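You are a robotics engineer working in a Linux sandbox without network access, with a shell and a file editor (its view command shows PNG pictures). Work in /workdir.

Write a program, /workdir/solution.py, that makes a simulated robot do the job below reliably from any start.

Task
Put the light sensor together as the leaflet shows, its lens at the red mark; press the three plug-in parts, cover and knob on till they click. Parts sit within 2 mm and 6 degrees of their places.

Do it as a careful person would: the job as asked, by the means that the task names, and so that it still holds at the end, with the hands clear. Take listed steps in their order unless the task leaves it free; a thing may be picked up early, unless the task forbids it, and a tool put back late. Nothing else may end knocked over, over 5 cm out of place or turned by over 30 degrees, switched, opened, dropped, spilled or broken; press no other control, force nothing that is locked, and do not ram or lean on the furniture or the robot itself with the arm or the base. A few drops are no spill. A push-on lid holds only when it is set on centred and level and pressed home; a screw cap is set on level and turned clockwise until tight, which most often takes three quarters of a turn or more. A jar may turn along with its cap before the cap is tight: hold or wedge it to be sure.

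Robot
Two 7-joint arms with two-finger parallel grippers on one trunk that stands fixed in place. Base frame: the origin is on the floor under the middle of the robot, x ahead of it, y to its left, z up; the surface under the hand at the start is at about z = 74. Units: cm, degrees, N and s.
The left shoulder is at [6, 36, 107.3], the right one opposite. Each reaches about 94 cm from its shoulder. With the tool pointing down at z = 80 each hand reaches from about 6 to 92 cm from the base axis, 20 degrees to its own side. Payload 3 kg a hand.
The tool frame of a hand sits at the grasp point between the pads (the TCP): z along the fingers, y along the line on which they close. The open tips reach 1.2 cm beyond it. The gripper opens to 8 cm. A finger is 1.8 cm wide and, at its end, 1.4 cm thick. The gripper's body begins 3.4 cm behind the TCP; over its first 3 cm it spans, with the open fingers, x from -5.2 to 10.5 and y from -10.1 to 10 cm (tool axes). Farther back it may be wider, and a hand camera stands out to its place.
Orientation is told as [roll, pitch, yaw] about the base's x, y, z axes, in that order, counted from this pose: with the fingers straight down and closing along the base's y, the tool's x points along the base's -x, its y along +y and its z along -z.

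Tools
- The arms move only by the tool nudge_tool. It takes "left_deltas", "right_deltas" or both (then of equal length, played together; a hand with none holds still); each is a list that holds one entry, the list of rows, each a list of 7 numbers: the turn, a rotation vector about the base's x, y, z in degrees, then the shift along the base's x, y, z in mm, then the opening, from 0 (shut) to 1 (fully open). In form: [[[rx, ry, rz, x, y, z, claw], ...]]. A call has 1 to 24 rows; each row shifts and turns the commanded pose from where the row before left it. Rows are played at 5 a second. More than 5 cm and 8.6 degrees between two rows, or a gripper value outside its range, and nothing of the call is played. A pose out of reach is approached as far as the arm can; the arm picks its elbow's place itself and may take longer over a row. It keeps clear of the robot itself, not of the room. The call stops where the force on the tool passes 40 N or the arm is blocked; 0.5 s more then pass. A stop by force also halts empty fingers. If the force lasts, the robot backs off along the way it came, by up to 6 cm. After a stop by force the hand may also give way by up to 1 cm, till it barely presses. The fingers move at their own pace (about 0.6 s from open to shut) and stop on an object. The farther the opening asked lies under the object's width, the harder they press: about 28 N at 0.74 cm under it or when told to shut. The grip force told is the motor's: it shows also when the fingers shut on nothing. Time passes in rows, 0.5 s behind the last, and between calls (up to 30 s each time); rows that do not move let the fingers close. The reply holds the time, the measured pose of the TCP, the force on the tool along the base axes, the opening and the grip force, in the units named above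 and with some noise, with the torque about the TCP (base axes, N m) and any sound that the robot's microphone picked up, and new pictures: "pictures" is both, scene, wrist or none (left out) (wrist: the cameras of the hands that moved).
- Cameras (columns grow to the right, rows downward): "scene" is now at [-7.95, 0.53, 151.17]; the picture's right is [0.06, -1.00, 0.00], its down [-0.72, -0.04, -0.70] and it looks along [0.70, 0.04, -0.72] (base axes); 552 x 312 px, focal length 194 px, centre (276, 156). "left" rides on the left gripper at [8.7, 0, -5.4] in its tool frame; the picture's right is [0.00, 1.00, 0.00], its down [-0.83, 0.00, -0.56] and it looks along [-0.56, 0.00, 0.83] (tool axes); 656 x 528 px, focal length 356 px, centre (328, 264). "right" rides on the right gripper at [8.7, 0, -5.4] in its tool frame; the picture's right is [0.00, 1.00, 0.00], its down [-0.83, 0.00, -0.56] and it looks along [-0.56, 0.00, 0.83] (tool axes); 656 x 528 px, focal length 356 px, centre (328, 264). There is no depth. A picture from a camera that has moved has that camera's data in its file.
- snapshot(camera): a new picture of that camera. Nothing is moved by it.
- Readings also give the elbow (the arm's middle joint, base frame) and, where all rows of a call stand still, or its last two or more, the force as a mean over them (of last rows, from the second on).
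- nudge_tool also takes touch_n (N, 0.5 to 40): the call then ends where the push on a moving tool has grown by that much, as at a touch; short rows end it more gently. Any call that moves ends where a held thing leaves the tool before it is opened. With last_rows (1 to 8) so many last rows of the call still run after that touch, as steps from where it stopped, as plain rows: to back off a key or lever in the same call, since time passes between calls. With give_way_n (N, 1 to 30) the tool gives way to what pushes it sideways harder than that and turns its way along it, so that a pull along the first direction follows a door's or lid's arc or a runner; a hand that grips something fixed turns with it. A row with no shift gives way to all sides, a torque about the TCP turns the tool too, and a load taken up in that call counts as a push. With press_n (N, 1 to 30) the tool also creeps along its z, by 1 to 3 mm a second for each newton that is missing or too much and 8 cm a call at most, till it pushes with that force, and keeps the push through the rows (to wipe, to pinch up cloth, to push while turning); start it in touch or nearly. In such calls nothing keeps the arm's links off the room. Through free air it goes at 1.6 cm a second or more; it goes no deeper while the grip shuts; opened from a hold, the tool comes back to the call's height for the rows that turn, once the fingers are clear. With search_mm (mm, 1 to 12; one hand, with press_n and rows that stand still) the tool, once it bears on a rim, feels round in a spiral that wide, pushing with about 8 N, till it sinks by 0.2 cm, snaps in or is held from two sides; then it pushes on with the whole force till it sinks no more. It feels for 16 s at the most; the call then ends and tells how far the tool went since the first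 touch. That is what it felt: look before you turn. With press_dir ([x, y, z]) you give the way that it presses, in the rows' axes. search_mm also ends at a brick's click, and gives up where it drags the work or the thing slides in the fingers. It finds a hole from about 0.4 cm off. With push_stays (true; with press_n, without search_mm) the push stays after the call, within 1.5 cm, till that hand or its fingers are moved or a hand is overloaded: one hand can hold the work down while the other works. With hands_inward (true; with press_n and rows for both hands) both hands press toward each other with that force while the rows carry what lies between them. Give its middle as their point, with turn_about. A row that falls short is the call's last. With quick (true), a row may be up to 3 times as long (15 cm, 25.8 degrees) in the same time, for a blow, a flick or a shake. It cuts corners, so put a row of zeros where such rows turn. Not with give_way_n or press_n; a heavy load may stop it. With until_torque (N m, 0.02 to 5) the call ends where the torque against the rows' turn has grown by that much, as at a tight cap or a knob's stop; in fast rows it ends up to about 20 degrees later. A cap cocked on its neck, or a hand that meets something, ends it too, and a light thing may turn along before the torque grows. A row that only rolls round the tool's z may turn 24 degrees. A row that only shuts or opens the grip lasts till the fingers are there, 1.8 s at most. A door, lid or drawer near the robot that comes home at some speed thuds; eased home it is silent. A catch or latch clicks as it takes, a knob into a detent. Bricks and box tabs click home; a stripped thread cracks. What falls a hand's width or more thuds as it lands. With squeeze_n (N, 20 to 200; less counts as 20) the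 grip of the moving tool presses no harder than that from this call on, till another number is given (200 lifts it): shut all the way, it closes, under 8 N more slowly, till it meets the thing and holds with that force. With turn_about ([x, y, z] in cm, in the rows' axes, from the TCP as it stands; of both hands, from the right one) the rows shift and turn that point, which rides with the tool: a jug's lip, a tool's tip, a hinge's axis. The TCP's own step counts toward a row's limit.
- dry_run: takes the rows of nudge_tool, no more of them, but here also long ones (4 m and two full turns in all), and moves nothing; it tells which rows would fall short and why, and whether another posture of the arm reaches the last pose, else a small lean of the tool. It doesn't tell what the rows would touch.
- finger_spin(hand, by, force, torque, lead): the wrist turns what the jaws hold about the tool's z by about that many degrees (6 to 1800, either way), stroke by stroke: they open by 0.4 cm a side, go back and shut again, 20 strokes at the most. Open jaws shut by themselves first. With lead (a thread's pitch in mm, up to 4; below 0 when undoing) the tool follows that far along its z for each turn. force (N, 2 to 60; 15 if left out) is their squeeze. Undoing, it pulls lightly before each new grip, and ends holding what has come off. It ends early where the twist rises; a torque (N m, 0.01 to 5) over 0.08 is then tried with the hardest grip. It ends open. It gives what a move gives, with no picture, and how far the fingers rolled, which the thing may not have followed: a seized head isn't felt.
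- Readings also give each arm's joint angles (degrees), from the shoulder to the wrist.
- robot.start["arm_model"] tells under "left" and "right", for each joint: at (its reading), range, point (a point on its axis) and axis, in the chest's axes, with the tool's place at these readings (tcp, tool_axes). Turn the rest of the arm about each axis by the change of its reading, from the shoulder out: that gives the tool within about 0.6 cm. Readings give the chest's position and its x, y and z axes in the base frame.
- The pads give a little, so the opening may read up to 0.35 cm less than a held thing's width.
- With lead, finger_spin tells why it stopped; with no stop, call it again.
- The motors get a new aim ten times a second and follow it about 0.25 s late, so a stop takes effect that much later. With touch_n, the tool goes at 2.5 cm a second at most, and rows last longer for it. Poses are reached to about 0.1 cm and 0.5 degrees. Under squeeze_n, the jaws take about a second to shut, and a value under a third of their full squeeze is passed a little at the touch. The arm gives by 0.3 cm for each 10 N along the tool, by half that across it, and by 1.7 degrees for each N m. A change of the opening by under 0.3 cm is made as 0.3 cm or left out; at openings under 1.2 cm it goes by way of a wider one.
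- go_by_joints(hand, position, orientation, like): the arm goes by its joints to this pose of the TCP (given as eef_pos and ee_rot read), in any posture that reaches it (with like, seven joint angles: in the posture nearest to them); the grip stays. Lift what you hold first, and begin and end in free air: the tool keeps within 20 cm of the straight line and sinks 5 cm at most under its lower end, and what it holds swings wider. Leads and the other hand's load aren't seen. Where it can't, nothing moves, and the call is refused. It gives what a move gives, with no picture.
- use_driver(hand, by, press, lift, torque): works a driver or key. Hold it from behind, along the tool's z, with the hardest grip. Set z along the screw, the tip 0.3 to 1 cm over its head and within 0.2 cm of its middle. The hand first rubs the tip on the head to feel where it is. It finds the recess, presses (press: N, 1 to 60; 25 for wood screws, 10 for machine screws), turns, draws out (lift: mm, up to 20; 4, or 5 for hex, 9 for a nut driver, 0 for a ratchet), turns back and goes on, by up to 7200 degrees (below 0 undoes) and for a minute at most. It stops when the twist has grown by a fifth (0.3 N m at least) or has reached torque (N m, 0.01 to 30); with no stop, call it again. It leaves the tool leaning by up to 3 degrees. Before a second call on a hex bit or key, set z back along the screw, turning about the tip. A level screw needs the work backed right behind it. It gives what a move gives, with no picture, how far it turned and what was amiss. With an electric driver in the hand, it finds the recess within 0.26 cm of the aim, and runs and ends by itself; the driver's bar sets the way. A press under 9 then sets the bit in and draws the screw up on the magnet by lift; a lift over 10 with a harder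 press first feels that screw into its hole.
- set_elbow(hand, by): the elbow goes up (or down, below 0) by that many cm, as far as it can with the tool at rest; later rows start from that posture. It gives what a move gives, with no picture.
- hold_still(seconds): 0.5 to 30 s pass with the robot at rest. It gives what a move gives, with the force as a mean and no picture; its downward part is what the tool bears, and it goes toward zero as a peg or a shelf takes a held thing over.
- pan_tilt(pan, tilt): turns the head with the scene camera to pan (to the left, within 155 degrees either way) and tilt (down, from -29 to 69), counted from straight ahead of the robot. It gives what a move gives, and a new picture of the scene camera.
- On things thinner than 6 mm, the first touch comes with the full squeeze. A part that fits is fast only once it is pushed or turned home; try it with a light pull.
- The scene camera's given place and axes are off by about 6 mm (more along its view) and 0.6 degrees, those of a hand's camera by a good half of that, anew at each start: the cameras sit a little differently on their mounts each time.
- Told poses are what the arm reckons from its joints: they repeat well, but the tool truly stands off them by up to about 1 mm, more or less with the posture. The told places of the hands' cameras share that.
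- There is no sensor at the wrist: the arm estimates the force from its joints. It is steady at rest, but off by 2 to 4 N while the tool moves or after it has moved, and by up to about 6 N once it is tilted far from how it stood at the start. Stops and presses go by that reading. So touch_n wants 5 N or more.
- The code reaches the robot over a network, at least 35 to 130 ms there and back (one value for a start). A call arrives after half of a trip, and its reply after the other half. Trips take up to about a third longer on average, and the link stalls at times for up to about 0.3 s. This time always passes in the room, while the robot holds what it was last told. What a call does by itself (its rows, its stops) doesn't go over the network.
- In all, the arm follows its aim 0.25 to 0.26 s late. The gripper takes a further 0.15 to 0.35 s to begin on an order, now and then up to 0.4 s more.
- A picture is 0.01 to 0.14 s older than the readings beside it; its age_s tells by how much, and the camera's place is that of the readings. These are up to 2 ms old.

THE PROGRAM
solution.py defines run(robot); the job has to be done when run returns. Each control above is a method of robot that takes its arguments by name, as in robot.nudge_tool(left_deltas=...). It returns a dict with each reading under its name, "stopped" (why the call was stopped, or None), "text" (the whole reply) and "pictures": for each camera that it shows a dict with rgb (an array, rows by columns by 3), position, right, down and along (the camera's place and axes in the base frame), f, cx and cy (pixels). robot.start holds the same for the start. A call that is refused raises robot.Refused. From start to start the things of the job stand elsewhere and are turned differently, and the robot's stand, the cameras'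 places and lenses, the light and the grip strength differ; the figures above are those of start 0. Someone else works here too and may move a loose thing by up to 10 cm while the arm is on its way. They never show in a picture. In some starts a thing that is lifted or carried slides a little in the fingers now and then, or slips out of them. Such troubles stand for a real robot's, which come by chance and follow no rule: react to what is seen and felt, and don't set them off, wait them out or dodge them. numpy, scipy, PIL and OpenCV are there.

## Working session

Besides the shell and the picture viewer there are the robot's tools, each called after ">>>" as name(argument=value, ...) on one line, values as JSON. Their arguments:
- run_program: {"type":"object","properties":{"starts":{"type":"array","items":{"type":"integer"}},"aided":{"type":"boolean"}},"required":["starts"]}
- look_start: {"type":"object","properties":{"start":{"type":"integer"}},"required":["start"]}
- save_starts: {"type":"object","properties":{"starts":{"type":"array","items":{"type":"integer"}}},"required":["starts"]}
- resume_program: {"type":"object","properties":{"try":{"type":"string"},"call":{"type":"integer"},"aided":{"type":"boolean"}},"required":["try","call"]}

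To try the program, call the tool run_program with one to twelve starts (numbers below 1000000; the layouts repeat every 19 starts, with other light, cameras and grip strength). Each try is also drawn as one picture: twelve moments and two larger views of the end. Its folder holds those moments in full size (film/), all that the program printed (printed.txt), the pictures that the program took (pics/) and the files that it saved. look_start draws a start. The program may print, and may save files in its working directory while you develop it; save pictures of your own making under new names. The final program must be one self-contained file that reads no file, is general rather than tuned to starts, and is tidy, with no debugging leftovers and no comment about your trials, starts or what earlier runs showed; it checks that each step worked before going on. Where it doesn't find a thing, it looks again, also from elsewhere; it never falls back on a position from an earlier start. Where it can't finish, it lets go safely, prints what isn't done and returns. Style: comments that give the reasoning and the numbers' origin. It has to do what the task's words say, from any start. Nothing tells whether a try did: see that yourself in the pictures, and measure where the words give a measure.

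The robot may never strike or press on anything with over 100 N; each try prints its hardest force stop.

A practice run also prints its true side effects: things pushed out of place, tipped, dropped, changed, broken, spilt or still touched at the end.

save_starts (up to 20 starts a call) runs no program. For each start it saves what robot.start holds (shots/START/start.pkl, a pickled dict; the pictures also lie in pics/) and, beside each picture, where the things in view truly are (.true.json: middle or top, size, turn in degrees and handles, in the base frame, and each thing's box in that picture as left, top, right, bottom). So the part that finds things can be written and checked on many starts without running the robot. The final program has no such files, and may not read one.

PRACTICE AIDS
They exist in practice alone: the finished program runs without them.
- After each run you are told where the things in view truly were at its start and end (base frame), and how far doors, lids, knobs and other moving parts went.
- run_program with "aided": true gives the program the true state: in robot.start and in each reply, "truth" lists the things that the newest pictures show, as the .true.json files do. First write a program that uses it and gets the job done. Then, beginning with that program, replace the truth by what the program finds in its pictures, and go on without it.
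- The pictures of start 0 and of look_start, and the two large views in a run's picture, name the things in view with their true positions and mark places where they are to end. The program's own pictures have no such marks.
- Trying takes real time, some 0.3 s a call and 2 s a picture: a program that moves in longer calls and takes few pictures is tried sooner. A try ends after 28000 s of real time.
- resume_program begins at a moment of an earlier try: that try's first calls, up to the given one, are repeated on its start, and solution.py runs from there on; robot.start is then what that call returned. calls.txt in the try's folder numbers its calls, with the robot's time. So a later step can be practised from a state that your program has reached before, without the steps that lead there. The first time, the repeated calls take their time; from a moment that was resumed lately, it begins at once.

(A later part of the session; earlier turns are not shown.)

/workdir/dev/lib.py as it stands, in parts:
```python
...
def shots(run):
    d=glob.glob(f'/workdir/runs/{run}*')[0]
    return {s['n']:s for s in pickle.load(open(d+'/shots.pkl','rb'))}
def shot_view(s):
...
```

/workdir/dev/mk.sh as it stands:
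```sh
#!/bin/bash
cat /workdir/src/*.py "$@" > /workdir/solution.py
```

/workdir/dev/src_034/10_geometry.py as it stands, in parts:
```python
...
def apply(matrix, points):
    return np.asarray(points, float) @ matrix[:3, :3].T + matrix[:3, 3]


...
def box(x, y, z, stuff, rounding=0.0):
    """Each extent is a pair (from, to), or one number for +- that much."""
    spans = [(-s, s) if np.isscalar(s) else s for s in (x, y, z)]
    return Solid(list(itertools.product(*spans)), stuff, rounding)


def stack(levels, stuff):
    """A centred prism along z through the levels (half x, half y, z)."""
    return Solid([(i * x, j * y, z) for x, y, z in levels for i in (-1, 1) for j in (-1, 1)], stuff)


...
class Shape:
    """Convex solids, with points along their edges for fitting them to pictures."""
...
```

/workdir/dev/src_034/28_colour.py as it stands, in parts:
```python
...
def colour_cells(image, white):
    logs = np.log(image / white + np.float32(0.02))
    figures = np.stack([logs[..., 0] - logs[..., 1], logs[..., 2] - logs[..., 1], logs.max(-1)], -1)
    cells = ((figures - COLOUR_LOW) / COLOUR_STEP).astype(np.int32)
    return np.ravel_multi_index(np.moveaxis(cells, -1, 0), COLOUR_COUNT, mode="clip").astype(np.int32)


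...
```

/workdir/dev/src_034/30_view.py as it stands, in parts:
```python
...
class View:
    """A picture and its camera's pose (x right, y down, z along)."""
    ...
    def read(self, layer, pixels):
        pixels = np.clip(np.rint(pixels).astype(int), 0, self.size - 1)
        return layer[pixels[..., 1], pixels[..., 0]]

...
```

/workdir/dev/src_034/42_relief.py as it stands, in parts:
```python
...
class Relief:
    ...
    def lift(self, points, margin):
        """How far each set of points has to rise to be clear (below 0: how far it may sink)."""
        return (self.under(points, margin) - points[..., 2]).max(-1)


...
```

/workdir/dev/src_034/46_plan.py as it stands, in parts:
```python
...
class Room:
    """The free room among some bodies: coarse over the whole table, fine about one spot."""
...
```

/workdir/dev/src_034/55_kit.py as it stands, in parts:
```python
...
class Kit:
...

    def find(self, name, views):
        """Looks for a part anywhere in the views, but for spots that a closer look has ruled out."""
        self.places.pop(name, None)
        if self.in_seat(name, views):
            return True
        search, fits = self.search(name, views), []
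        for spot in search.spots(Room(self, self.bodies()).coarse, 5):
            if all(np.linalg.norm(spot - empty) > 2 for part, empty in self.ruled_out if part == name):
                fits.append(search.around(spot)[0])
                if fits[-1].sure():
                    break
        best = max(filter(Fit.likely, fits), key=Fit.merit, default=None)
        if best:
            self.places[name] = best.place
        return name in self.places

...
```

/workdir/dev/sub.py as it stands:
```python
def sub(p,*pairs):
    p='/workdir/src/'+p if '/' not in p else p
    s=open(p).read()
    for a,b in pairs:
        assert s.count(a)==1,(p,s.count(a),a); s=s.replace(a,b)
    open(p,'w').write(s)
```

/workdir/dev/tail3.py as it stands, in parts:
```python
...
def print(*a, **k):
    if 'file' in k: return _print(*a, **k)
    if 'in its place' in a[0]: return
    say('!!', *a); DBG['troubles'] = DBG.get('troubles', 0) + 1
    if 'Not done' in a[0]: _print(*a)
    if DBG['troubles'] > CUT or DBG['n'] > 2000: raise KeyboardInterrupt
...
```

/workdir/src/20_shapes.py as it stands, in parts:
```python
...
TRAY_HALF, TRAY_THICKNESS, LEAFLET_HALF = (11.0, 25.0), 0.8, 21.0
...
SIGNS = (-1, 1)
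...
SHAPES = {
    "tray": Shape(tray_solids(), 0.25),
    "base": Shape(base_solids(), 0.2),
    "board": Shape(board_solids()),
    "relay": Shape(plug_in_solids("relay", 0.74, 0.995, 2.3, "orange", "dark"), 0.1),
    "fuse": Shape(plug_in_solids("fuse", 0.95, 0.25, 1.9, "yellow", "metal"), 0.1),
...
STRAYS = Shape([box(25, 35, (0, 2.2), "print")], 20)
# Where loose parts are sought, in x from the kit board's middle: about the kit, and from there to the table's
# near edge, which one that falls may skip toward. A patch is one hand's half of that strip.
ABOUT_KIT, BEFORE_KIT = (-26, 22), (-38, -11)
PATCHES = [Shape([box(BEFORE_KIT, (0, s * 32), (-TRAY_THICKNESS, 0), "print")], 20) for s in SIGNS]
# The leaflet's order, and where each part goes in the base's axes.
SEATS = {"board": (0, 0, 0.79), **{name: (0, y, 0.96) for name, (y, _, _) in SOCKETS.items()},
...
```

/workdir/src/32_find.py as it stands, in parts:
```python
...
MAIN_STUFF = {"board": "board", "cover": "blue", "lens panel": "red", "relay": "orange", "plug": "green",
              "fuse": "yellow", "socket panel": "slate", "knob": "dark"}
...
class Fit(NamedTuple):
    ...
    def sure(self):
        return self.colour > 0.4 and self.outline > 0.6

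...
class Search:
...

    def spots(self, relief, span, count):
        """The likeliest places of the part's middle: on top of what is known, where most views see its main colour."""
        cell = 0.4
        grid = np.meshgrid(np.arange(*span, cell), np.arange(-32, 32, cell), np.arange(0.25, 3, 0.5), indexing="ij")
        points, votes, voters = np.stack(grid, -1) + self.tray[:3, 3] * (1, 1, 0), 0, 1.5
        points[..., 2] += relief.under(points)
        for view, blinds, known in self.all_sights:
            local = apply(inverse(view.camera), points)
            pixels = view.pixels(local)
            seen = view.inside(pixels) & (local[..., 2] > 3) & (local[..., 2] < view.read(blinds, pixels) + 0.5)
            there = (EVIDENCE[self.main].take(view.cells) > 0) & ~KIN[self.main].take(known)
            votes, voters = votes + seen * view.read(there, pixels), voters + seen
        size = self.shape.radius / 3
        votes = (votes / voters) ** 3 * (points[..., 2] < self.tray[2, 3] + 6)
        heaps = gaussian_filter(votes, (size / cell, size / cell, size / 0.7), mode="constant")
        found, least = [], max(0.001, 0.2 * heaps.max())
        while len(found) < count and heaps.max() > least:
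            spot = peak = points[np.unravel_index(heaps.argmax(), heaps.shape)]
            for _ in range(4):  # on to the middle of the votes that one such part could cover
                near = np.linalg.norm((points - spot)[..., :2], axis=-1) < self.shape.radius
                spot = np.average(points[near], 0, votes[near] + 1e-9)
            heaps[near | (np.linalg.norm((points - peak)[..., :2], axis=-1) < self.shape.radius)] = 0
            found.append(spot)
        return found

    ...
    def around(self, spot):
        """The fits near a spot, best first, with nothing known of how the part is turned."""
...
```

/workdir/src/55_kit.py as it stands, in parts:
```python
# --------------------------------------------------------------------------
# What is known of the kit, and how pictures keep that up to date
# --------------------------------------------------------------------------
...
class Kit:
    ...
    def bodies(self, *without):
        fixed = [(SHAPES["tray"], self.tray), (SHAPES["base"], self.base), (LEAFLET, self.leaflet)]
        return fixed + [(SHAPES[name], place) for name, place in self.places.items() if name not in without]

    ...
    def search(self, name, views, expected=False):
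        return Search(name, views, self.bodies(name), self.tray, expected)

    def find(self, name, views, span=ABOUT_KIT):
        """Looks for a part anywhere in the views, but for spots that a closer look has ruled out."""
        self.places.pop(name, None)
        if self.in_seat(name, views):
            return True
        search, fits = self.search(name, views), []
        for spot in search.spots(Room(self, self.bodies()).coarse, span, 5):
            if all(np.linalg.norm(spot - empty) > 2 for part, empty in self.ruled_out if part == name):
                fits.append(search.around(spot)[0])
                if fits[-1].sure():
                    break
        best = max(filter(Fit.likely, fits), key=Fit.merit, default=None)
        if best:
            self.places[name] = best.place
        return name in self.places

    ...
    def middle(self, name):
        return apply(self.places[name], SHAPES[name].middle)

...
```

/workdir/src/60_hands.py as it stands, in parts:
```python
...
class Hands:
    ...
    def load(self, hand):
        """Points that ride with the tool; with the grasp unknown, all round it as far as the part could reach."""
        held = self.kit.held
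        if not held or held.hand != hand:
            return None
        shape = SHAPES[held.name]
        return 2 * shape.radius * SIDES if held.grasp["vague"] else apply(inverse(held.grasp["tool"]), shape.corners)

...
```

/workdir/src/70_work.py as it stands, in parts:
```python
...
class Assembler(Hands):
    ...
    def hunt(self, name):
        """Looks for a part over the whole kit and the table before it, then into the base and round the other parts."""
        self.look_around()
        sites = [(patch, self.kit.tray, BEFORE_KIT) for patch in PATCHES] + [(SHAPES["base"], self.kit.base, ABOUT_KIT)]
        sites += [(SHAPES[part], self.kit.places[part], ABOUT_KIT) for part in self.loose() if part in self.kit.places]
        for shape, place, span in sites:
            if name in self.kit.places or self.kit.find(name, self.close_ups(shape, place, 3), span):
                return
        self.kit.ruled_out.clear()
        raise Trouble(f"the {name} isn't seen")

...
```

```bash
cd /workdir && python - <<'E'
exec(open('/workdir/dev/sub.py').read())
sub('55_kit.py',
('''        search, fits = self.search(name, views), []
        for spot in search.spots(Room(self, self.bodies()).coarse, span, 5):
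            if all(np.linalg.norm(spot - empty) > 2 for part, empty in self.ruled_out if part == name):
                fits.append(search.around(spot)[0])
                if fits[-1].sure():
                    break
''','''        search, relief, fits = self.search(name, views), Room(self, self.bodies()).coarse, []
        for spot in search.spots(relief, span, 5):
            if any(np.linalg.norm(spot - empty) <= 2 for part, empty in self.ruled_out if part == name):
                continue
            fit = search.around(spot)[0]
            corners = apply(fit.place, SHAPES[name].corners)
            # On the kit it may lie on a part that isn't known yet. Before the kit, what seems to float
            # is a cloth or the floor showing from behind.
            if corners[:, 0].max() > self.tray[0, 3] - TRAY_HALF[0] or relief.lift(corners, 0.5) > -0.6:
                fits.append(fit)
                if fit.sure():
                    break
'''))
E
sed -n 30,60p dev/lib.py
cat > dev/strip.py <<'E'
from lib import *
for run in sorted(glob.glob('/workdir/runs/040_start*'))+['/workdir/runs/039_start144']:
    S=pickle.load(open(run+'/shots.pkl','rb'))
    for grp in ((S[:3],S[3:6]) if '040' in run else (S[:3],)):
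        s=grp[0]; kit=Kit(s['tray']); kit.__dict__.update({k:s[k] for k in ('tray','base','leaflet','places','seated')})
        views=[]
        for s in grp:
            rgb=cv2.imdecode(s['jpg'],1)[...,::-1]; v=View({**s['reading'],'pictures':{s['hand']:{**s['pic'],'rgb':rgb}}},s['hand'],s['mount']); v.slack=s['slack']; v.white=s['white']; v.cells=colour_cells(v.image,v.white); views.append(v)
        out=[]
        for name in MAIN_STUFF:
            keep=dict(kit.places)
            if kit.find(name,views,BEFORE_KIT): out.append((name,(kit.middle(name)-kit.tray[:3,3]).round(1).tolist()))
            kit.places=keep
        print(run[-12:],s['hand'],out,flush=True)
E
cd dev && time python strip.py
```

```text
PAL=np.array([dict(tray=(170,200,215),table=(255,200,120),grey=(150,150,150),metal=(190,170,190),white=(255,255,255),dark=(0,0,0),slate=(70,70,70),hole=(60,0,60),red=(0,0,255),orange=(0,130,255),yellow=(0,220,220),green=(0,220,0),board=(0,100,0),blue=(200,0,0))[k] for k in STUFFS[:-1]],'u1')
def classmap(v):
    E=EVIDENCE.copy(); E[STUFFS.index('hole')]=-2; return PAL[E.argmax(0)][v.cells][...,::-1]
def shots(run):
    d=glob.glob(f'/workdir/runs/{run}*')[0]
    return {s['n']:s for s in pickle.load(open(d+'/shots.pkl','rb'))}
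def shot_view(s):
    rgb=cv2.imdecode(s['jpg'],1)[...,::-1].copy(); v=View({**s['reading'],'pictures':{s['hand']:{**s['pic'],'rgb':rgb}}},s['hand'],s['mount']); v.slack=s['slack']; v.raw=rgb
    v.white=s['white']; v.cells=colour_cells(v.image,v.white); return v
def shot_kit(s):
    k=Kit(s['tray']); k.base,k.leaflet,k.places,k.seated=s['base'],s['leaflet'],dict(s['places']),list(s['seated']); return k
def shot_bodies(s,v):
    b=shot_kit(s).bodies()
    if s['held']:
        n,h,g=s['held']; b.append((SHAPES[n],(v.tool if h==v.source else v.tools[h])@inverse(g['tool'])))
    return b
040_start114 right []
040_start114 left [('fuse', [-11.2, -31.5, 2.7])]
040_start119 right []
040_start119 left []
040_start122 right []
040_start122 left []
040_start125 right []
040_start125 left []
040_start128 right []
040_start128 left []
040_start131 right []
040_start131 left []
039_start144 right [('relay', [-35.5, -4.7, -0.0])]
real	1m23.601s
user	1m48.057s
sys	0m0.358s
```

```bash
cd /workdir && cp dev/src_034/55_kit.py src/55_kit.py && python - <<'E'
exec(open('/workdir/dev/sub.py').read())
sub('20_shapes.py',
('''# Where loose parts are sought, in x from the kit board's middle: about the kit, and from there to the table's
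# near edge, which one that falls may skip toward. A patch is one hand's half of that strip.
ABOUT_KIT, BEFORE_KIT = (-26, 22), (-38, -11)
PATCHES = [Shape([box(BEFORE_KIT, (0, s * 32), (-TRAY_THICKNESS, 0), "print")], 20) for s in SIGNS]
''','''# Where loose parts are sought, between the cloths: about the kit, and, since one that falls may skip far,
# on to the table's near edge. That strip is taken in halves, so that each is seen from above.
ABOUT_KIT = Shape([box((-26, 22), 32, (-TRAY_THICKNESS, 0), "print")], 20)
BEFORE_KIT = [Shape([box((-38, -11), (-2 * s, 32 * s), (-TRAY_THICKNESS, 0), "print")], 20) for s in SIGNS]
'''))
sub('32_find.py',
('def spots(self, relief, span, count):','def spots(self, relief, area, count):'),
('''        grid = np.meshgrid(np.arange(*span, cell), np.arange(-32, 32, cell), np.arange(0.25, 3, 0.5), indexing="ij")
''','''        grid = np.mgrid[area.low[0]:area.high[0]:cell, area.low[1]:area.high[1]:cell, 0.25:3:0.5]
'''))
sub('55_kit.py',
('def find(self, name, views):','def find(self, name, views, area=ABOUT_KIT):'),
('.coarse, 5):','.coarse, area, 5):'))
sub('70_work.py',
('''        sites = [(patch, self.kit.tray, BEFORE_KIT) for patch in PATCHES] + [(SHAPES["base"], self.kit.base, ABOUT_KIT)]
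''','''        sites = [(half, self.kit.tray, half) for half in BEFORE_KIT] + [(SHAPES["base"], self.kit.base, ABOUT_KIT)]
'''),
('for shape, place, span in sites:','for shape, place, area in sites:'),
('place, 3), span):','place, 3), area):'))
E
python - <<'E'
import numpy as np
a=np.stack(np.meshgrid(np.arange(-26, 22, .4), np.arange(-32, 32, .4), np.arange(0.25, 3, 0.5), indexing="ij"),-1)
b=np.stack(np.mgrid[np.float64(-26):np.float64(22):.4,np.float64(-32):np.float64(32):.4,0.25:3:0.5],-1); print(a.shape,b.shape,np.abs(a-b).max())
E
sed -i "s/kit.find(name,views,BEFORE_KIT)/kit.find(name,views,BEFORE_KIT[s['hand']=='left'])/" dev/strip.py; cd dev; time python strip.py; diff -r src_034 ../src
```

```text
(120, 160, 6, 3) (120, 160, 6, 3) 2.2737367544323206e-13
040_start114 right []
040_start114 left []
040_start119 right []
040_start119 left []
040_start122 right []
040_start122 left []
040_start125 right []
040_start125 left []
040_start128 right []
040_start128 left []
040_start131 right []
040_start131 left []
039_start144 right [('relay', [-35.5, -4.7, -0.0])]
diff -r src_034/20_shapes.py ../src/20_shapes.py
100a101,104
> # Where loose parts are sought, between the cloths: about the kit, and, since one that falls may skip far,
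> # on to the table's near edge. That strip is taken in halves, so that each is seen from above.
> ABOUT_KIT = Shape([box((-26, 22), 32, (-TRAY_THICKNESS, 0), "print")], 20)
> BEFORE_KIT = [Shape([box((-38, -11), (-2 * s, 32 * s), (-TRAY_THICKNESS, 0), "print")], 20) for s in SIGNS]
diff -r src_034/32_find.py ../src/32_find.py
126c126
<     def spots(self, relief, count):
---
>     def spots(self, relief, area, count):
129c129
<         grid = np.meshgrid(np.arange(-26, 22, cell), np.arange(-32, 32, cell), np.arange(0.25, 3, 0.5), indexing="ij")
---
>         grid = np.mgrid[area.low[0]:area.high[0]:cell, area.low[1]:area.high[1]:cell, 0.25:3:0.5]
diff -r src_034/55_kit.py ../src/55_kit.py
108c108
<     def find(self, name, views):
---
>     def find(self, name, views, area=ABOUT_KIT):
114c114
<         for spot in search.spots(Room(self, self.bodies()).coarse, 5):
---
>         for spot in search.spots(Room(self, self.bodies()).coarse, area, 5):
diff -r src_034/60_hands.py ../src/60_hands.py
196c196
<         hand = max(HANDS, key=lambda hand: place[:3, 3] @ side_of(hand) + 12 * (not self.rests(hand)))
---
>         hand = max(HANDS, key=lambda hand: apply(place, shape.middle) @ side_of(hand) + 12 * (not self.rests(hand)))
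diff -r src_034/70_work.py ../src/70_work.py
40c40
<         """Looks over the whole kit for a part, then closely into the base and round the parts that might hide it."""
---
>         """Looks for a part over the whole kit and the table before it, then into the base and round the other parts."""
42,44c42,45
<         for shape, place in [(SHAPES["base"], self.kit.base)] + [
<                 (SHAPES[other], self.kit.places[other]) for other in self.loose() if other in self.kit.places]:
<             if name in self.kit.places or self.kit.find(name, self.close_ups(shape, place, 3)):
---
>         sites = [(half, self.kit.tray, half) for half in BEFORE_KIT] + [(SHAPES["base"], self.kit.base, ABOUT_KIT)]
>         sites += [(SHAPES[part], self.kit.places[part], ABOUT_KIT) for part in self.loose() if part in self.kit.places]
>         for shape, place, area in sites:
>             if name in self.kit.places or self.kit.find(name, self.close_ups(shape, place, 3), area):
real	1m18.821s
user	1m40.985s
sys	0m0.207s
```

```bash
cd /workdir && dev/mk.sh && awk 'length>120' solution.py; python -m pyflakes solution.py 2>/dev/null; python -c "import solution; print('ok')"; grep -n "open(\|pickle\|truth\|DBG" solution.py; rm -rf __pycache__; cp solution.py dev/cand_041.py; rm -rf dev/src_041; cp -r src dev/src_041
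```

```text
ok
```

>>> run_program(starts=[145,146,147,148,149,150,151,152,153,154])

```text
start 145: the program ran to its end; ended at 1259 s after 753 calls; force stops 0; side effects: none; picture: runs/041_start145/film.png
truly, at the start (base frame, cm): lens panel middle [76.7, 10.0, 75.2], turned 60.0 degrees; socket panel middle [65.0, 23.8, 76.5], turned -90.0 degrees; circuit board middle [75.0, 18.4, 77.6], turned -144.0 degrees; relay middle [67.0, 13.7, 75.5], turned 3.0 degrees; blade fuse middle [75.5, -2.3, 75.1], turned 138.0 degrees; terminal plug middle [81.7, -4.2, 74.5], turned -30.0 degrees; sensor cover middle [64.8, -15.9, 76.1], turned -146.0 degrees; trimmer knob middle [71.8, -6.3, 75.4], turned 124.0 degrees; yellow cloth middle [61.6, -42.9, 75.7], its own corners [[71.7, -40.4, 74.8], [69.6, -48.4, 74.1], [56.4, -46.5, 74.1], [56.7, -32.9, 74.1]], 29% lying open; sensor base middle [69.0, 4.0, 76.7], turned -90.0 degrees; sensor kit board middle [69.0, 4.0, 75.1], turned -90.0 degrees; sensor leaflet middle [94.3, 7.0, 87.3], turned -92.0 degrees
truly, at the end (base frame, cm): lens panel middle [69.0, 9.4, 76.8], turned -90.0 degrees; socket panel middle [69.0, -1.7, 76.8], turned -90.0 degrees; circuit board middle [69.1, 4.1, 77.7], turned -90.0 degrees; relay middle [69.1, 6.5, 77.0], turned 89.0 degrees; blade fuse middle [69.1, 2.5, 76.8], turned -90.0 degrees; terminal plug middle [69.1, 0.8, 76.9], turned 90.0 degrees; sensor cover middle [69.0, 4.0, 77.6], turned -90.0 degrees; trimmer knob middle [69.1, 4.1, 79.7], turned -100.0 degrees; grey t-shirt middle [65.7, 51.7, 78.4], its own corners (two of the hem, then the upper outer ends) [[66.5, 42.3, 74.4], [63.8, 52.8, 74.2], [78.6, 43.7, 75.2], [59.7, 44.8, 74.1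]], the middle of its top edge [68.9, 62.8, 74.4], 12% lying open; yellow cloth middle [61.6, -42.9, 75.7], its own corners [[71.7, -40.4, 74.8], [69.6, -48.4, 74.1], [56.4, -46.5, 74.1], [56.7, -32.9, 74.1]], 29% lying open; folded grey t-shirt middle [50.3, 78.1, 76.9], turned -89.0 degrees; folded grey t-shirt middle [50.9, 78.8, 75.0], turned -91.0 degrees
board: in its place
relay: in its place, with a click
fuse: in its place, with a click
plug: in its place, with a click
lens panel: in its place
socket panel: the fingers didn't close on the socket panel as planned
socket panel: in its place
cover: in its place, with a click
knob: in its place, with a click

start 146: the program ran to its end; ended at 1011 s after 616 calls; force stops 0; side effects: none; picture: runs/041_start146/film.png
truly, at the start (base frame, cm): lens panel middle [78.5, 19.9, 76.5], turned -90.0 degrees; socket panel middle [71.1, 12.6, 75.7], turned -50.0 degrees; circuit board middle [78.5, 11.5, 77.7], turned -90.0 degrees; relay middle [81.1, -17.1, 75.5], turned -88.0 degrees; blade fuse middle [84.5, 8.3, 75.1], turned -16.0 degrees; terminal plug middle [76.1, -20.4, 75.3], turned -70.0 degrees; sensor cover middle [72.6, -14.0, 76.1], turned -15.0 degrees; trimmer knob middle [79.8, -5.8, 75.4], turned -124.0 degrees; yellow cloth middle [66.6, -48.0, 75.7], its own corners [[76.7, -45.4, 74.8], [74.6, -53.5, 74.1], [61.4, -51.5, 74.1], [61.7, -37.9, 74.1]], 29% lying open; grey t-shirt middle [70.7, 46.7, 78.4], its own corners (two of the hem, then the upper outer ends) [[71.6, 37.3, 74.4], [68.8, 47.7, 74.2], [83.6, 38.6, 75.2], [64.8, 39.8, 74.1]], the middle of its top edge [74.0, 57.7, 74.4], 12% lying open; sensor base middle [74.0, -1.0, 76.7], turned -90.0 degrees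; sensor kit board middle [74.0, -1.0, 75.1], turned -90.0 degrees
truly, at the end (base frame, cm): socket panel middle [74.1, -6.7, 76.8], turned -90.0 degrees; circuit board middle [74.1, -1.0, 77.7], turned -90.0 degrees; relay middle [74.1, 1.5, 77.0], turned 90.0 degrees; blade fuse middle [74.1, -2.5, 76.8], turned 90.0 degrees; terminal plug middle [74.1, -4.3, 76.9], turned -90.0 degrees; sensor cover middle [74.1, -1.0, 77.6], turned 90.0 degrees; trimmer knob middle [74.1, -1.0, 79.7], turned -140.0 degrees; grey t-shirt middle [70.7, 46.7, 78.4], its own corners (two of the hem, then the upper outer ends) [[71.6, 37.3, 74.4], [68.8, 47.7, 74.2], [83.6, 38.6, 75.2], [64.8, 39.8, 74.1]], the middle of its top edge [74.0, 57.7, 74.4], 12% lying open; yellow cloth middle [66.6, -48.0, 75.7], its own corners [[76.7, -45.4, 74.8], [74.6, -53.5, 74.1], [61.4, -51.5, 74.1], [61.7, -37.9, 74.1]], 29% lying open; folded grey t-shirt middle [55.4, 73.1, 76.9], turned -89.0 degrees; folded grey t-shirt middle [55.9, 73.7, 75.0], turned -91.0 degrees
board: in its place
relay: in its place, with a click
fuse: in its place, with a click
plug: in its place, with a click
lens panel: in its place
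socket panel: in its place
cover: in its place, with a click
knob: in its place, with a click

start 147: the program ran to its end; ended at 1146 s after 665 calls; force stops 0; side effects: none; picture: runs/041_start147/film.png
truly, at the start (base frame, cm): lens panel middle [70.4, -2.2, 75.2], turned -140.0 degrees; socket panel middle [65.1, 13.8, 75.7], turned 23.0 degrees; circuit board middle [72.7, 14.5, 77.3], turned 174.0 degrees; relay middle [74.8, -11.9, 75.5], turned -142.0 degrees; blade fuse middle [69.6, -13.7, 75.1], turned -164.0 degrees; terminal plug middle [73.0, -15.5, 75.3], turned -79.0 degrees; sensor cover middle [59.6, -21.9, 76.1], turned -176.0 degrees; trimmer knob middle [69.7, 6.9, 75.4], turned 101.0 degrees; yellow cloth middle [56.6, -47.9, 75.7], its own corners [[66.7, -45.4, 74.8], [64.6, -53.4, 74.1], [51.4, -51.5, 74.1], [51.7, -37.9, 74.1]], 29% lying open; sensor base middle [64.0, -1.0, 76.7], turned -90.0 degrees; sensor kit board middle [64.0, -1.0, 75.1], turned -90.0 degrees; grey t-shirt middle [60.7, 46.7, 78.4], its own corners (two of the hem, then the upper outer ends) [[61.6, 37.3, 74.4], [58.8, 47.8, 74.2], [73.6, 38.7, 75.2], [54.7, 39.8, 74.1]], the middle of its top edge [63.9, 57.8, 74.4], 12% lying open
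truly, at the end (base frame, cm): socket panel middle [64.1, -6.7, 76.8], turned -90.0 degrees; sensor cover middle [64.1, -1.0, 77.6], turned -90.0 degrees; trimmer knob middle [64.1, -1.0, 79.7], turned 169.0 degrees; grey t-shirt middle [60.7, 46.7, 78.4], its own corners (two of the hem, then the upper outer ends) [[61.6, 37.3, 74.4], [58.8, 47.8, 74.2], [73.6, 38.7, 75.2], [54.7, 39.8, 74.1]], the middle of its top edge [63.9, 57.8, 74.4], 12% lying open; yellow cloth middle [56.6, -47.9, 75.7], its own corners [[66.7, -45.4, 74.8], [64.6, -53.4, 74.1], [51.4, -51.5, 74.1], [51.7, -37.9, 74.1]], 29% lying open; folded grey t-shirt middle [45.3, 73.1, 76.9], turned -89.0 degrees; folded grey t-shirt middle [45.9, 73.8, 75.0], turned -91.0 degrees
board: in its place
relay: in its place, with a click
fuse: in its place, with a click
plug: in its place, with a click
lens panel: in its place
socket panel: in its place
cover: in its place, with a click
knob: in its place, with a click

start 148: the program ran to its end; ended at 1131 s after 656 calls; force stops 0; side effects: none; picture: runs/041_start148/film.png
truly, at the start (base frame, cm): lens panel middle [79.7, -0.1, 75.2], turned -176.0 degrees; socket panel middle [65.0, 23.8, 76.5], turned -90.0 degrees; circuit board middle [68.2, 16.4, 76.9], turned 1.0 degrees; relay middle [82.0, 13.7, 74.7], turned -77.0 degrees; blade fuse middle [79.2, -5.2, 75.1], turned -80.0 degrees; terminal plug middle [79.7, 5.0, 75.3], turned -8.0 degrees; sensor cover middle [65.4, -12.1, 76.1], turned -116.0 degrees; trimmer knob middle [63.8, 11.3, 75.4], turned -166.0 degrees; yellow cloth middle [61.6, -42.9, 75.7], its own corners [[71.7, -40.4, 74.8], [69.6, -48.4, 74.1], [56.4, -46.5, 74.1], [56.7, -32.9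, 74.1]], 29% lying open; sensor base middle [69.0, 4.0, 76.7], turned -90.0 degrees; sensor kit board middle [69.0, 4.0, 75.1], turned -90.0 degrees; grey t-shirt middle [65.7, 51.7, 78.4], its own corners (two of the hem, then the upper outer ends) [[66.5, 42.3, 74.4], [63.8, 52.8, 74.2], [78.6, 43.7, 75.2], [59.7, 44.8, 74.1]], the middle of its top edge [68.9, 62.8, 74.4], 12% lying open
truly, at the end (base frame, cm): lens panel middle [69.0, 9.4, 76.8], turned -90.0 degrees; circuit board middle [69.1, 4.1, 77.7], turned -90.0 degrees; sensor cover middle [69.1, 4.1, 77.6], turned -90.0 degrees; trimmer knob middle [69.1, 4.1, 79.7], turned -136.0 degrees; grey t-shirt middle [65.7, 51.7, 78.4], its own corners (two of the hem, then the upper outer ends) [[66.5, 42.3, 74.4], [63.8, 52.8, 74.2], [78.6, 43.7, 75.2], [59.7, 44.8, 74.1]], the middle of its top edge [68.9, 62.8, 74.4], 12% lying open; yellow cloth middle [61.6, -42.9, 75.7], its own corners [[71.7, -40.4, 74.8], [69.6, -48.4, 74.1], [56.4, -46.5, 74.1], [56.7, -32.9, 74.1]], 29% lying open; folded grey t-shirt middle [50.3, 78.1, 76.9], turned -89.0 degrees; folded grey t-shirt middle [50.9, 78.8, 75.0], turned -91.0 degrees
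board: in its place
relay: in its place, with a click
fuse: in its place, with a click
plug: in its place, with a click
lens panel: in its place
socket panel: in its place
cover: in its place, with a click
knob: in its place, with a click

start 149: the program ran to its end; ended at 1175 s after 674 calls; force stops 0; side effects: none; picture: runs/041_start149/film.png
truly, at the start (base frame, cm): lens panel middle [63.7, 6.3, 75.2], turned 3.0 degrees; socket panel middle [79.4, 14.7, 75.7], turned -18.0 degrees; circuit board middle [73.5, 16.5, 77.7], turned -90.0 degrees; relay middle [66.6, -6.9, 75.5], turned 104.0 degrees; blade fuse middle [73.8, -2.8, 75.1], turned 52.0 degrees; terminal plug middle [81.2, 0.8, 74.9], turned 16.0 degrees; sensor cover middle [65.9, -16.6, 76.1], turned 71.0 degrees; trimmer knob middle [75.2, 9.1, 75.4], turned -73.0 degrees; yellow cloth middle [61.6, -42.9, 75.7], its own corners [[71.7, -40.4, 74.8], [69.6, -48.4, 74.1], [56.4, -46.5, 74.1], [56.7, -32.9, 74.1]], 29% lying open; sensor base middle [69.0, 4.0, 76.7], turned -90.0 degrees; sensor kit board middle [69.0, 4.0, 75.1], turned -90.0 degrees; grey t-shirt middle [65.7, 51.7, 78.4], its own corners (two of the hem, then the upper outer ends) [[66.5, 42.3, 74.4], [63.8, 52.8, 74.2], [78.6, 43.7, 75.2], [59.7, 44.8, 74.1]], the middle of its top edge [68.9, 62.8, 74.4], 12% lying open
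truly, at the end (base frame, cm): lens panel middle [69.1, 9.3, 76.8], turned -90.0 degrees; sensor cover middle [69.1, 4.0, 77.6], turned 90.0 degrees; trimmer knob middle [69.1, 4.0, 79.7], turned -68.0 degrees; grey t-shirt middle [65.7, 51.7, 78.4], its own corners (two of the hem, then the upper outer ends) [[66.5, 42.3, 74.4], [63.8, 52.8, 74.2], [78.6, 43.7, 75.2], [59.7, 44.8, 74.1]], the middle of its top edge [68.9, 62.8, 74.4], 12% lying open; yellow cloth middle [61.6, -42.9, 75.7], its own corners [[71.7, -40.4, 74.8], [69.6, -48.4, 74.1], [56.4, -46.5, 74.1], [56.7, -32.9, 74.1]], 29% lying open; folded grey t-shirt middle [50.3, 78.1, 76.9], turned -89.0 degrees; folded grey t-shirt middle [50.9, 78.8, 75.0], turned -91.0 degrees
board: in its place
relay: in its place, with a click
fuse: the fuse has moved
fuse: the fuse isn't where it was thought to be
fuse: in its place, with a click
plug: in its place, with a click
lens panel: in its place
socket panel: in its place
cover: in its place, with a click
knob: in its place, with a click

start 150: the program ran to its end; ended at 1170 s after 702 calls; force stops 0; side effects: none; picture: runs/041_start150/film.png
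truly, at the start (base frame, cm): lens panel middle [73.9, 8.3, 75.2], turned -178.0 degrees; socket panel middle [71.5, -3.4, 75.7], turned -61.0 degrees; circuit board middle [65.3, 16.6, 77.4], turned -117.0 degrees; relay middle [71.2, -6.8, 75.5], turned 127.0 degrees; blade fuse middle [73.3, -14.2, 75.1], turned 177.0 degrees; terminal plug middle [76.3, -12.8, 74.5], turned -160.0 degrees; sensor cover middle [59.9, -9.9, 76.1], turned -129.0 degrees; trimmer knob middle [58.8, 22.5, 75.4], turned 11.0 degrees; grey t-shirt middle [60.7, 51.7, 78.4], its own corners (two of the hem, then the upper outer ends) [[61.5, 42.3, 74.4], [58.8, 52.8, 74.2], [73.6, 43.7, 75.2], [54.7, 44.8, 74.1]], the middle of its top edge [63.9, 62.8, 74.4], 12% lying open; sensor base middle [64.0, 4.0, 76.7], turned -90.0 degrees; sensor kit board middle [64.0, 4.0, 75.1], turned -90.0 degrees; yellow cloth middle [56.6, -42.9, 75.7], its own corners [[66.7, -40.4, 74.8], [64.6, -48.4, 74.1], [51.4, -46.5, 74.1], [51.7, -32.9, 74.1]], 29% lying open; sensor leaflet middle [89.9, 8.3, 87.3], turned -93.0 degrees
truly, at the end (base frame, cm): lens panel middle [64.0, 9.3, 76.8], turned -90.0 degrees; sensor cover middle [64.1, 4.0, 77.6], turned -90.0 degrees; trimmer knob middle [64.1, 3.9, 79.7], turned 108.0 degrees; grey t-shirt middle [60.7, 51.7, 78.4], its own corners (two of the hem, then the upper outer ends) [[61.5, 42.3, 74.4], [58.8, 52.8, 74.2], [73.6, 43.7, 75.2], [54.7, 44.8, 74.1]], the middle of its top edge [63.9, 62.8, 74.4], 12% lying open; yellow cloth middle [56.6, -42.9, 75.7], its own corners [[66.7, -40.4, 74.8], [64.6, -48.4, 74.1], [51.4, -46.5, 74.1], [51.7, -32.9, 74.1]], 29% lying open; folded grey t-shirt middle [45.3, 78.1, 76.9], turned -89.0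 degrees; folded grey t-shirt middle [45.9, 78.8, 75.0], turned -91.0 degrees
board: in its place
relay: in its place, with a click
fuse: in its place, with a click
plug: in its place, with a click
lens panel: in its place
socket panel: in its place
cover: in its place, with a click
knob: in its place, with a click

start 151: the program ran to its end; ended at 1311 s after 804 calls; force stops 0; side effects: none; picture: runs/041_start151/film.png
truly, at the start (base frame, cm): lens panel middle [62.1, 15.9, 75.2], turned 32.0 degrees; socket panel middle [78.6, 19.7, 75.0], turned -177.0 degrees; circuit board middle [68.5, 11.5, 77.7], turned -90.0 degrees; relay middle [71.9, 0.4, 75.5], turned -47.0 degrees; blade fuse middle [72.1, -15.5, 75.1], turned -78.0 degrees; terminal plug middle [68.4, -9.1, 75.3], turned -11.0 degrees; sensor cover middle [59.1, -19.5, 76.1], turned 94.0 degrees; trimmer knob middle [61.8, 7.9, 75.4], turned 169.0 degrees; grey t-shirt middle [60.7, 46.7, 78.4], its own corners (two of the hem, then the upper outer ends) [[61.6, 37.3, 74.4], [58.8, 47.8, 74.2], [73.6, 38.7, 75.2], [54.7, 39.8, 74.1]], the middle of its top edge [63.9, 57.8, 74.4], 12% lying open; yellow cloth middle [56.6, -47.9, 75.7], its own corners [[66.7, -45.4, 74.8], [64.6, -53.4, 74.1], [51.4, -51.5, 74.1], [51.7, -37.9, 74.1]], 29% lying open; sensor base middle [64.0, -1.0, 76.7], turned -90.0 degrees; sensor leaflet middle [90.6, 3.5, 87.3], turned -87.0 degrees; sensor kit board middle [64.0, -1.0, 75.1], turned -90.0 degrees
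truly, at the end (base frame, cm): lens panel middle [64.0, 4.3, 76.8], turned -90.0 degrees; circuit board middle [64.1, -1.0, 77.7], turned -90.0 degrees; sensor cover middle [64.1, -1.0, 77.6], turned 90.0 degrees; trimmer knob middle [64.1, -1.0, 79.7], turned 137.0 degrees; grey t-shirt middle [60.7, 46.7, 78.4], its own corners (two of the hem, then the upper outer ends) [[61.6, 37.3, 74.4], [58.8, 47.8, 74.2], [73.6, 38.7, 75.2], [54.7, 39.8, 74.1]], the middle of its top edge [63.9, 57.8, 74.4], 12% lying open; yellow cloth middle [56.6, -47.9, 75.7], its own corners [[66.7, -45.4, 74.8], [64.6, -53.4, 74.1], [51.4, -51.5, 74.1], [51.7, -37.9, 74.1]], 29% lying open; folded grey t-shirt middle [45.3, 73.1, 76.9], turned -89.0 degrees; folded grey t-shirt middle [45.9, 73.8, 75.0], turned -91.0 degrees
board: in its place
relay: in its place, with a click
fuse: in its place, with a click
plug: in its place, with a click
lens panel: in its place
socket panel: in its place
cover: in its place, with a click
knob: in its place, with a click

start 152: the program ran to its end; ended at 1087 s after 657 calls; force stops 0; side effects: none; picture: runs/041_start152/film.png
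truly, at the start (base frame, cm): lens panel middle [79.0, -3.2, 75.2], turned 179.0 degrees; socket panel middle [69.7, 17.8, 75.7], turned -12.0 degrees; circuit board middle [73.5, 11.5, 77.7], turned -90.0 degrees; relay middle [76.1, 3.7, 75.5], turned 68.0 degrees; blade fuse middle [79.0, -8.7, 75.1], turned -117.0 degrees; terminal plug middle [73.9, -14.6, 75.3], turned -165.0 degrees; sensor cover middle [64.5, -16.0, 76.1], turned -88.0 degrees; trimmer knob middle [80.9, -13.6, 74.6], turned 179.0 degrees; yellow cloth middle [61.6, -48.0, 75.7], its own corners [[71.7, -45.4, 74.8], [69.6, -53.5, 74.1], [56.4, -51.5, 74.1], [56.7, -37.9, 74.1]], 29% lying open; grey t-shirt middle [65.7, 46.7, 78.4], its own corners (two of the hem, then the upper outer ends) [[66.6, 37.3, 74.4], [63.8, 47.7, 74.2], [78.6, 38.6, 75.2], [59.8, 39.8, 74.1]], the middle of its top edge [69.0, 57.7, 74.4], 12% lying open; sensor base middle [69.0, -1.0, 76.7], turned -90.0 degrees; sensor kit board middle [69.0, -1.0, 75.1], turned -90.0 degrees
truly, at the end (base frame, cm): socket panel middle [69.1, -6.6, 76.8], turned -90.0 degrees; circuit board middle [69.1, -1.0, 77.7], turned -90.0 degrees; relay middle [69.1, 1.5, 77.0], turned 90.0 degrees; blade fuse middle [69.1, -2.5, 76.8], turned -89.0 degrees; terminal plug middle [69.1, -4.3, 76.9], turned -90.0 degrees; sensor cover middle [69.1, -1.0, 77.6], turned -90.0 degrees; trimmer knob middle [69.1, -1.0, 79.7], turned -154.0 degrees; grey t-shirt middle [65.7, 46.7, 78.4], its own corners (two of the hem, then the upper outer ends) [[66.6, 37.3, 74.4], [63.8, 47.7, 74.2], [78.6, 38.6, 75.2], [59.8, 39.8, 74.1]], the middle of its top edge [69.0, 57.7, 74.4], 12% lying open; yellow cloth middle [61.6, -48.0, 75.7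], its own corners [[71.7, -45.4, 74.8], [69.6, -53.5, 74.1], [56.4, -51.5, 74.1], [56.7, -37.9, 74.1]], 29% lying open; folded grey t-shirt middle [50.4, 73.1, 76.9], turned -89.0 degrees; folded grey t-shirt middle [50.9, 73.7, 75.0], turned -91.0 degrees
board: in its place
relay: in its place, with a click
fuse: in its place, with a click
plug: in its place, with a click
lens panel: in its place
socket panel: in its place
cover: in its place, with a click
knob: in its place, with a click

start 153: the program ran to its end; ended at 1066 s after 660 calls; force stops 0; side effects: none; picture: runs/041_start153/film.png
truly, at the start (base frame, cm): lens panel middle [66.5, 16.0, 75.2], turned 148.0 degrees; socket panel middle [77.6, 8.8, 75.7], turned 161.0 degrees; circuit board middle [73.5, 11.5, 77.7], turned -90.0 degrees; relay middle [68.0, 7.2, 75.5], turned 0.0 degrees; blade fuse middle [76.7, -20.7, 75.1], turned -38.0 degrees; terminal plug middle [63.9, 9.5, 75.3], turned -25.0 degrees; sensor cover middle [78.1, -3.4, 76.1], turned -96.0 degrees; trimmer knob middle [69.8, -9.5, 75.4], turned -12.0 degrees; grey t-shirt middle [65.7, 46.7, 78.4], its own corners (two of the hem, then the upper outer ends) [[66.6, 37.3, 74.4], [63.8, 47.7, 74.2], [78.6, 38.6, 75.2], [59.8, 39.8, 74.1]], the middle of its top edge [69.0, 57.7, 74.4], 12% lying open; sensor base middle [69.0, -1.0, 76.7], turned -90.0 degrees; sensor kit board middle [69.0, -1.0, 75.1], turned -90.0 degrees; yellow cloth middle [61.6, -48.0, 75.7], its own corners [[71.7, -45.4, 74.8], [69.6, -53.5, 74.1], [56.4, -51.5, 74.1], [56.7, -37.9, 74.1]], 29% lying open
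truly, at the end (base frame, cm): socket panel middle [69.1, -6.6, 76.8], turned -89.0 degrees; circuit board middle [69.1, -0.9, 77.7], turned -90.0 degrees; relay middle [69.1, 1.5, 77.0], turned 90.0 degrees; blade fuse middle [69.1, -2.5, 76.8], turned -90.0 degrees; sensor cover middle [69.1, -0.9, 77.6], turned -90.0 degrees; trimmer knob middle [69.1, -0.9, 79.7], turned -12.0 degrees; grey t-shirt middle [65.7, 46.7, 78.4], its own corners (two of the hem, then the upper outer ends) [[66.6, 37.3, 74.4], [63.8, 47.7, 74.2], [78.6, 38.6, 75.2], [59.8, 39.8, 74.1]], the middle of its top edge [69.0, 57.7, 74.4], 12% lying open; yellow cloth middle [61.6, -48.0, 75.7], its own corners [[71.7, -45.4, 74.8], [69.6, -53.5, 74.1], [56.4, -51.5, 74.1], [56.7, -37.9, 74.1]], 29% lying open; folded grey t-shirt middle [50.4, 73.1, 76.9], turned -89.0 degrees; folded grey t-shirt middle [50.9, 73.7, 75.0], turned -91.0 degrees
board: in its place
relay: in its place, with a click
fuse: in its place, with a click
plug: in its place, with a click
lens panel: in its place
socket panel: in its place
cover: in its place, with a click
knob: in its place, with a click

start 154: the program ran to its end; ended at 1211 s after 710 calls; force stops 0; side effects: none; picture: runs/041_start154/film.png
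truly, at the start (base frame, cm): lens panel middle [63.5, 10.9, 75.2], turned -175.0 degrees; socket panel middle [59.9, 18.1, 75.7], turned 104.0 degrees; circuit board middle [74.5, 18.5, 76.9], turned -88.0 degrees; relay middle [74.3, 6.5, 75.5], turned -165.0 degrees; blade fuse middle [65.4, -10.5, 75.1], turned -102.0 degrees; terminal plug middle [69.1, -14.6, 75.3], turned -120.0 degrees; sensor cover middle [59.5, -16.0, 76.1], turned -88.0 degrees; trimmer knob middle [74.4, -14.4, 75.4], turned -57.0 degrees; yellow cloth middle [56.6, -47.9, 75.7], its own corners [[66.7, -45.4, 74.8], [64.6, -53.4, 74.1], [51.4, -51.5, 74.1], [51.7, -37.9, 74.1]], 29% lying open; sensor base middle [64.0, -1.0, 76.7], turned -90.0 degrees; sensor kit board middle [64.0, -1.0, 75.1], turned -90.0 degrees; grey t-shirt middle [60.7, 46.7, 78.4], its own corners (two of the hem, then the upper outer ends) [[61.6, 37.3, 74.4], [58.8, 47.8, 74.2], [73.6, 38.7, 75.2], [54.7, 39.8, 74.1]], the middle of its top edge [63.9, 57.8, 74.4], 12% lying open
truly, at the end (base frame, cm): socket panel middle [64.1, -6.6, 76.8], turned -90.0 degrees; circuit board middle [64.1, -0.9, 77.7], turned -90.0 degrees; sensor cover middle [64.1, -1.0, 77.6], turned -90.0 degrees; grey t-shirt middle [60.7, 46.7, 78.4], its own corners (two of the hem, then the upper outer ends) [[61.6, 37.3, 74.4], [58.8, 47.8, 74.2], [73.6, 38.7, 75.2], [54.7, 39.8, 74.1]], the middle of its top edge [63.9, 57.8, 74.4], 12% lying open; yellow cloth middle [56.6, -47.9, 75.7], its own corners [[66.7, -45.4, 74.8], [64.6, -53.4, 74.1], [51.4, -51.5, 74.1], [51.7, -37.9, 74.1]], 29% lying open; folded grey t-shirt middle [45.3, 73.1, 76.9], turned -89.0 degrees; folded grey t-shirt middle [45.9, 73.8, 75.0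], turned -91.0 degrees
board: in its place
relay: in its place, with a click
fuse: in its place, with a click
plug: in its place, with a click
lens panel: in its place
socket panel: in its place
cover: in its place, with a click
knob: in its place, with a click
```

```bash
cd /workdir && cat dev/both.py; python dev/both.py 041; cmp solution.py dev/cand_041.py && cp solution.py dev/final_041.py
```

```text
import sys,subprocess,cv2,numpy as np
ims=[]
for m in ('first','last'):
    subprocess.run(['python','/workdir/dev/ends.py',sys.argv[1],m]); ims.append(cv2.imread('/workdir/dev/o.png'))
h=max(i.shape[0] for i in ims); ims=[cv2.copyMakeBorder(i,0,h-i.shape[0],0,0,0) for i in ims]
cv2.imwrite('/workdir/dev/o.png',cv2.resize(np.hstack(ims),None,fx=.6,fy=.6,interpolation=cv2.INTER_AREA))
```

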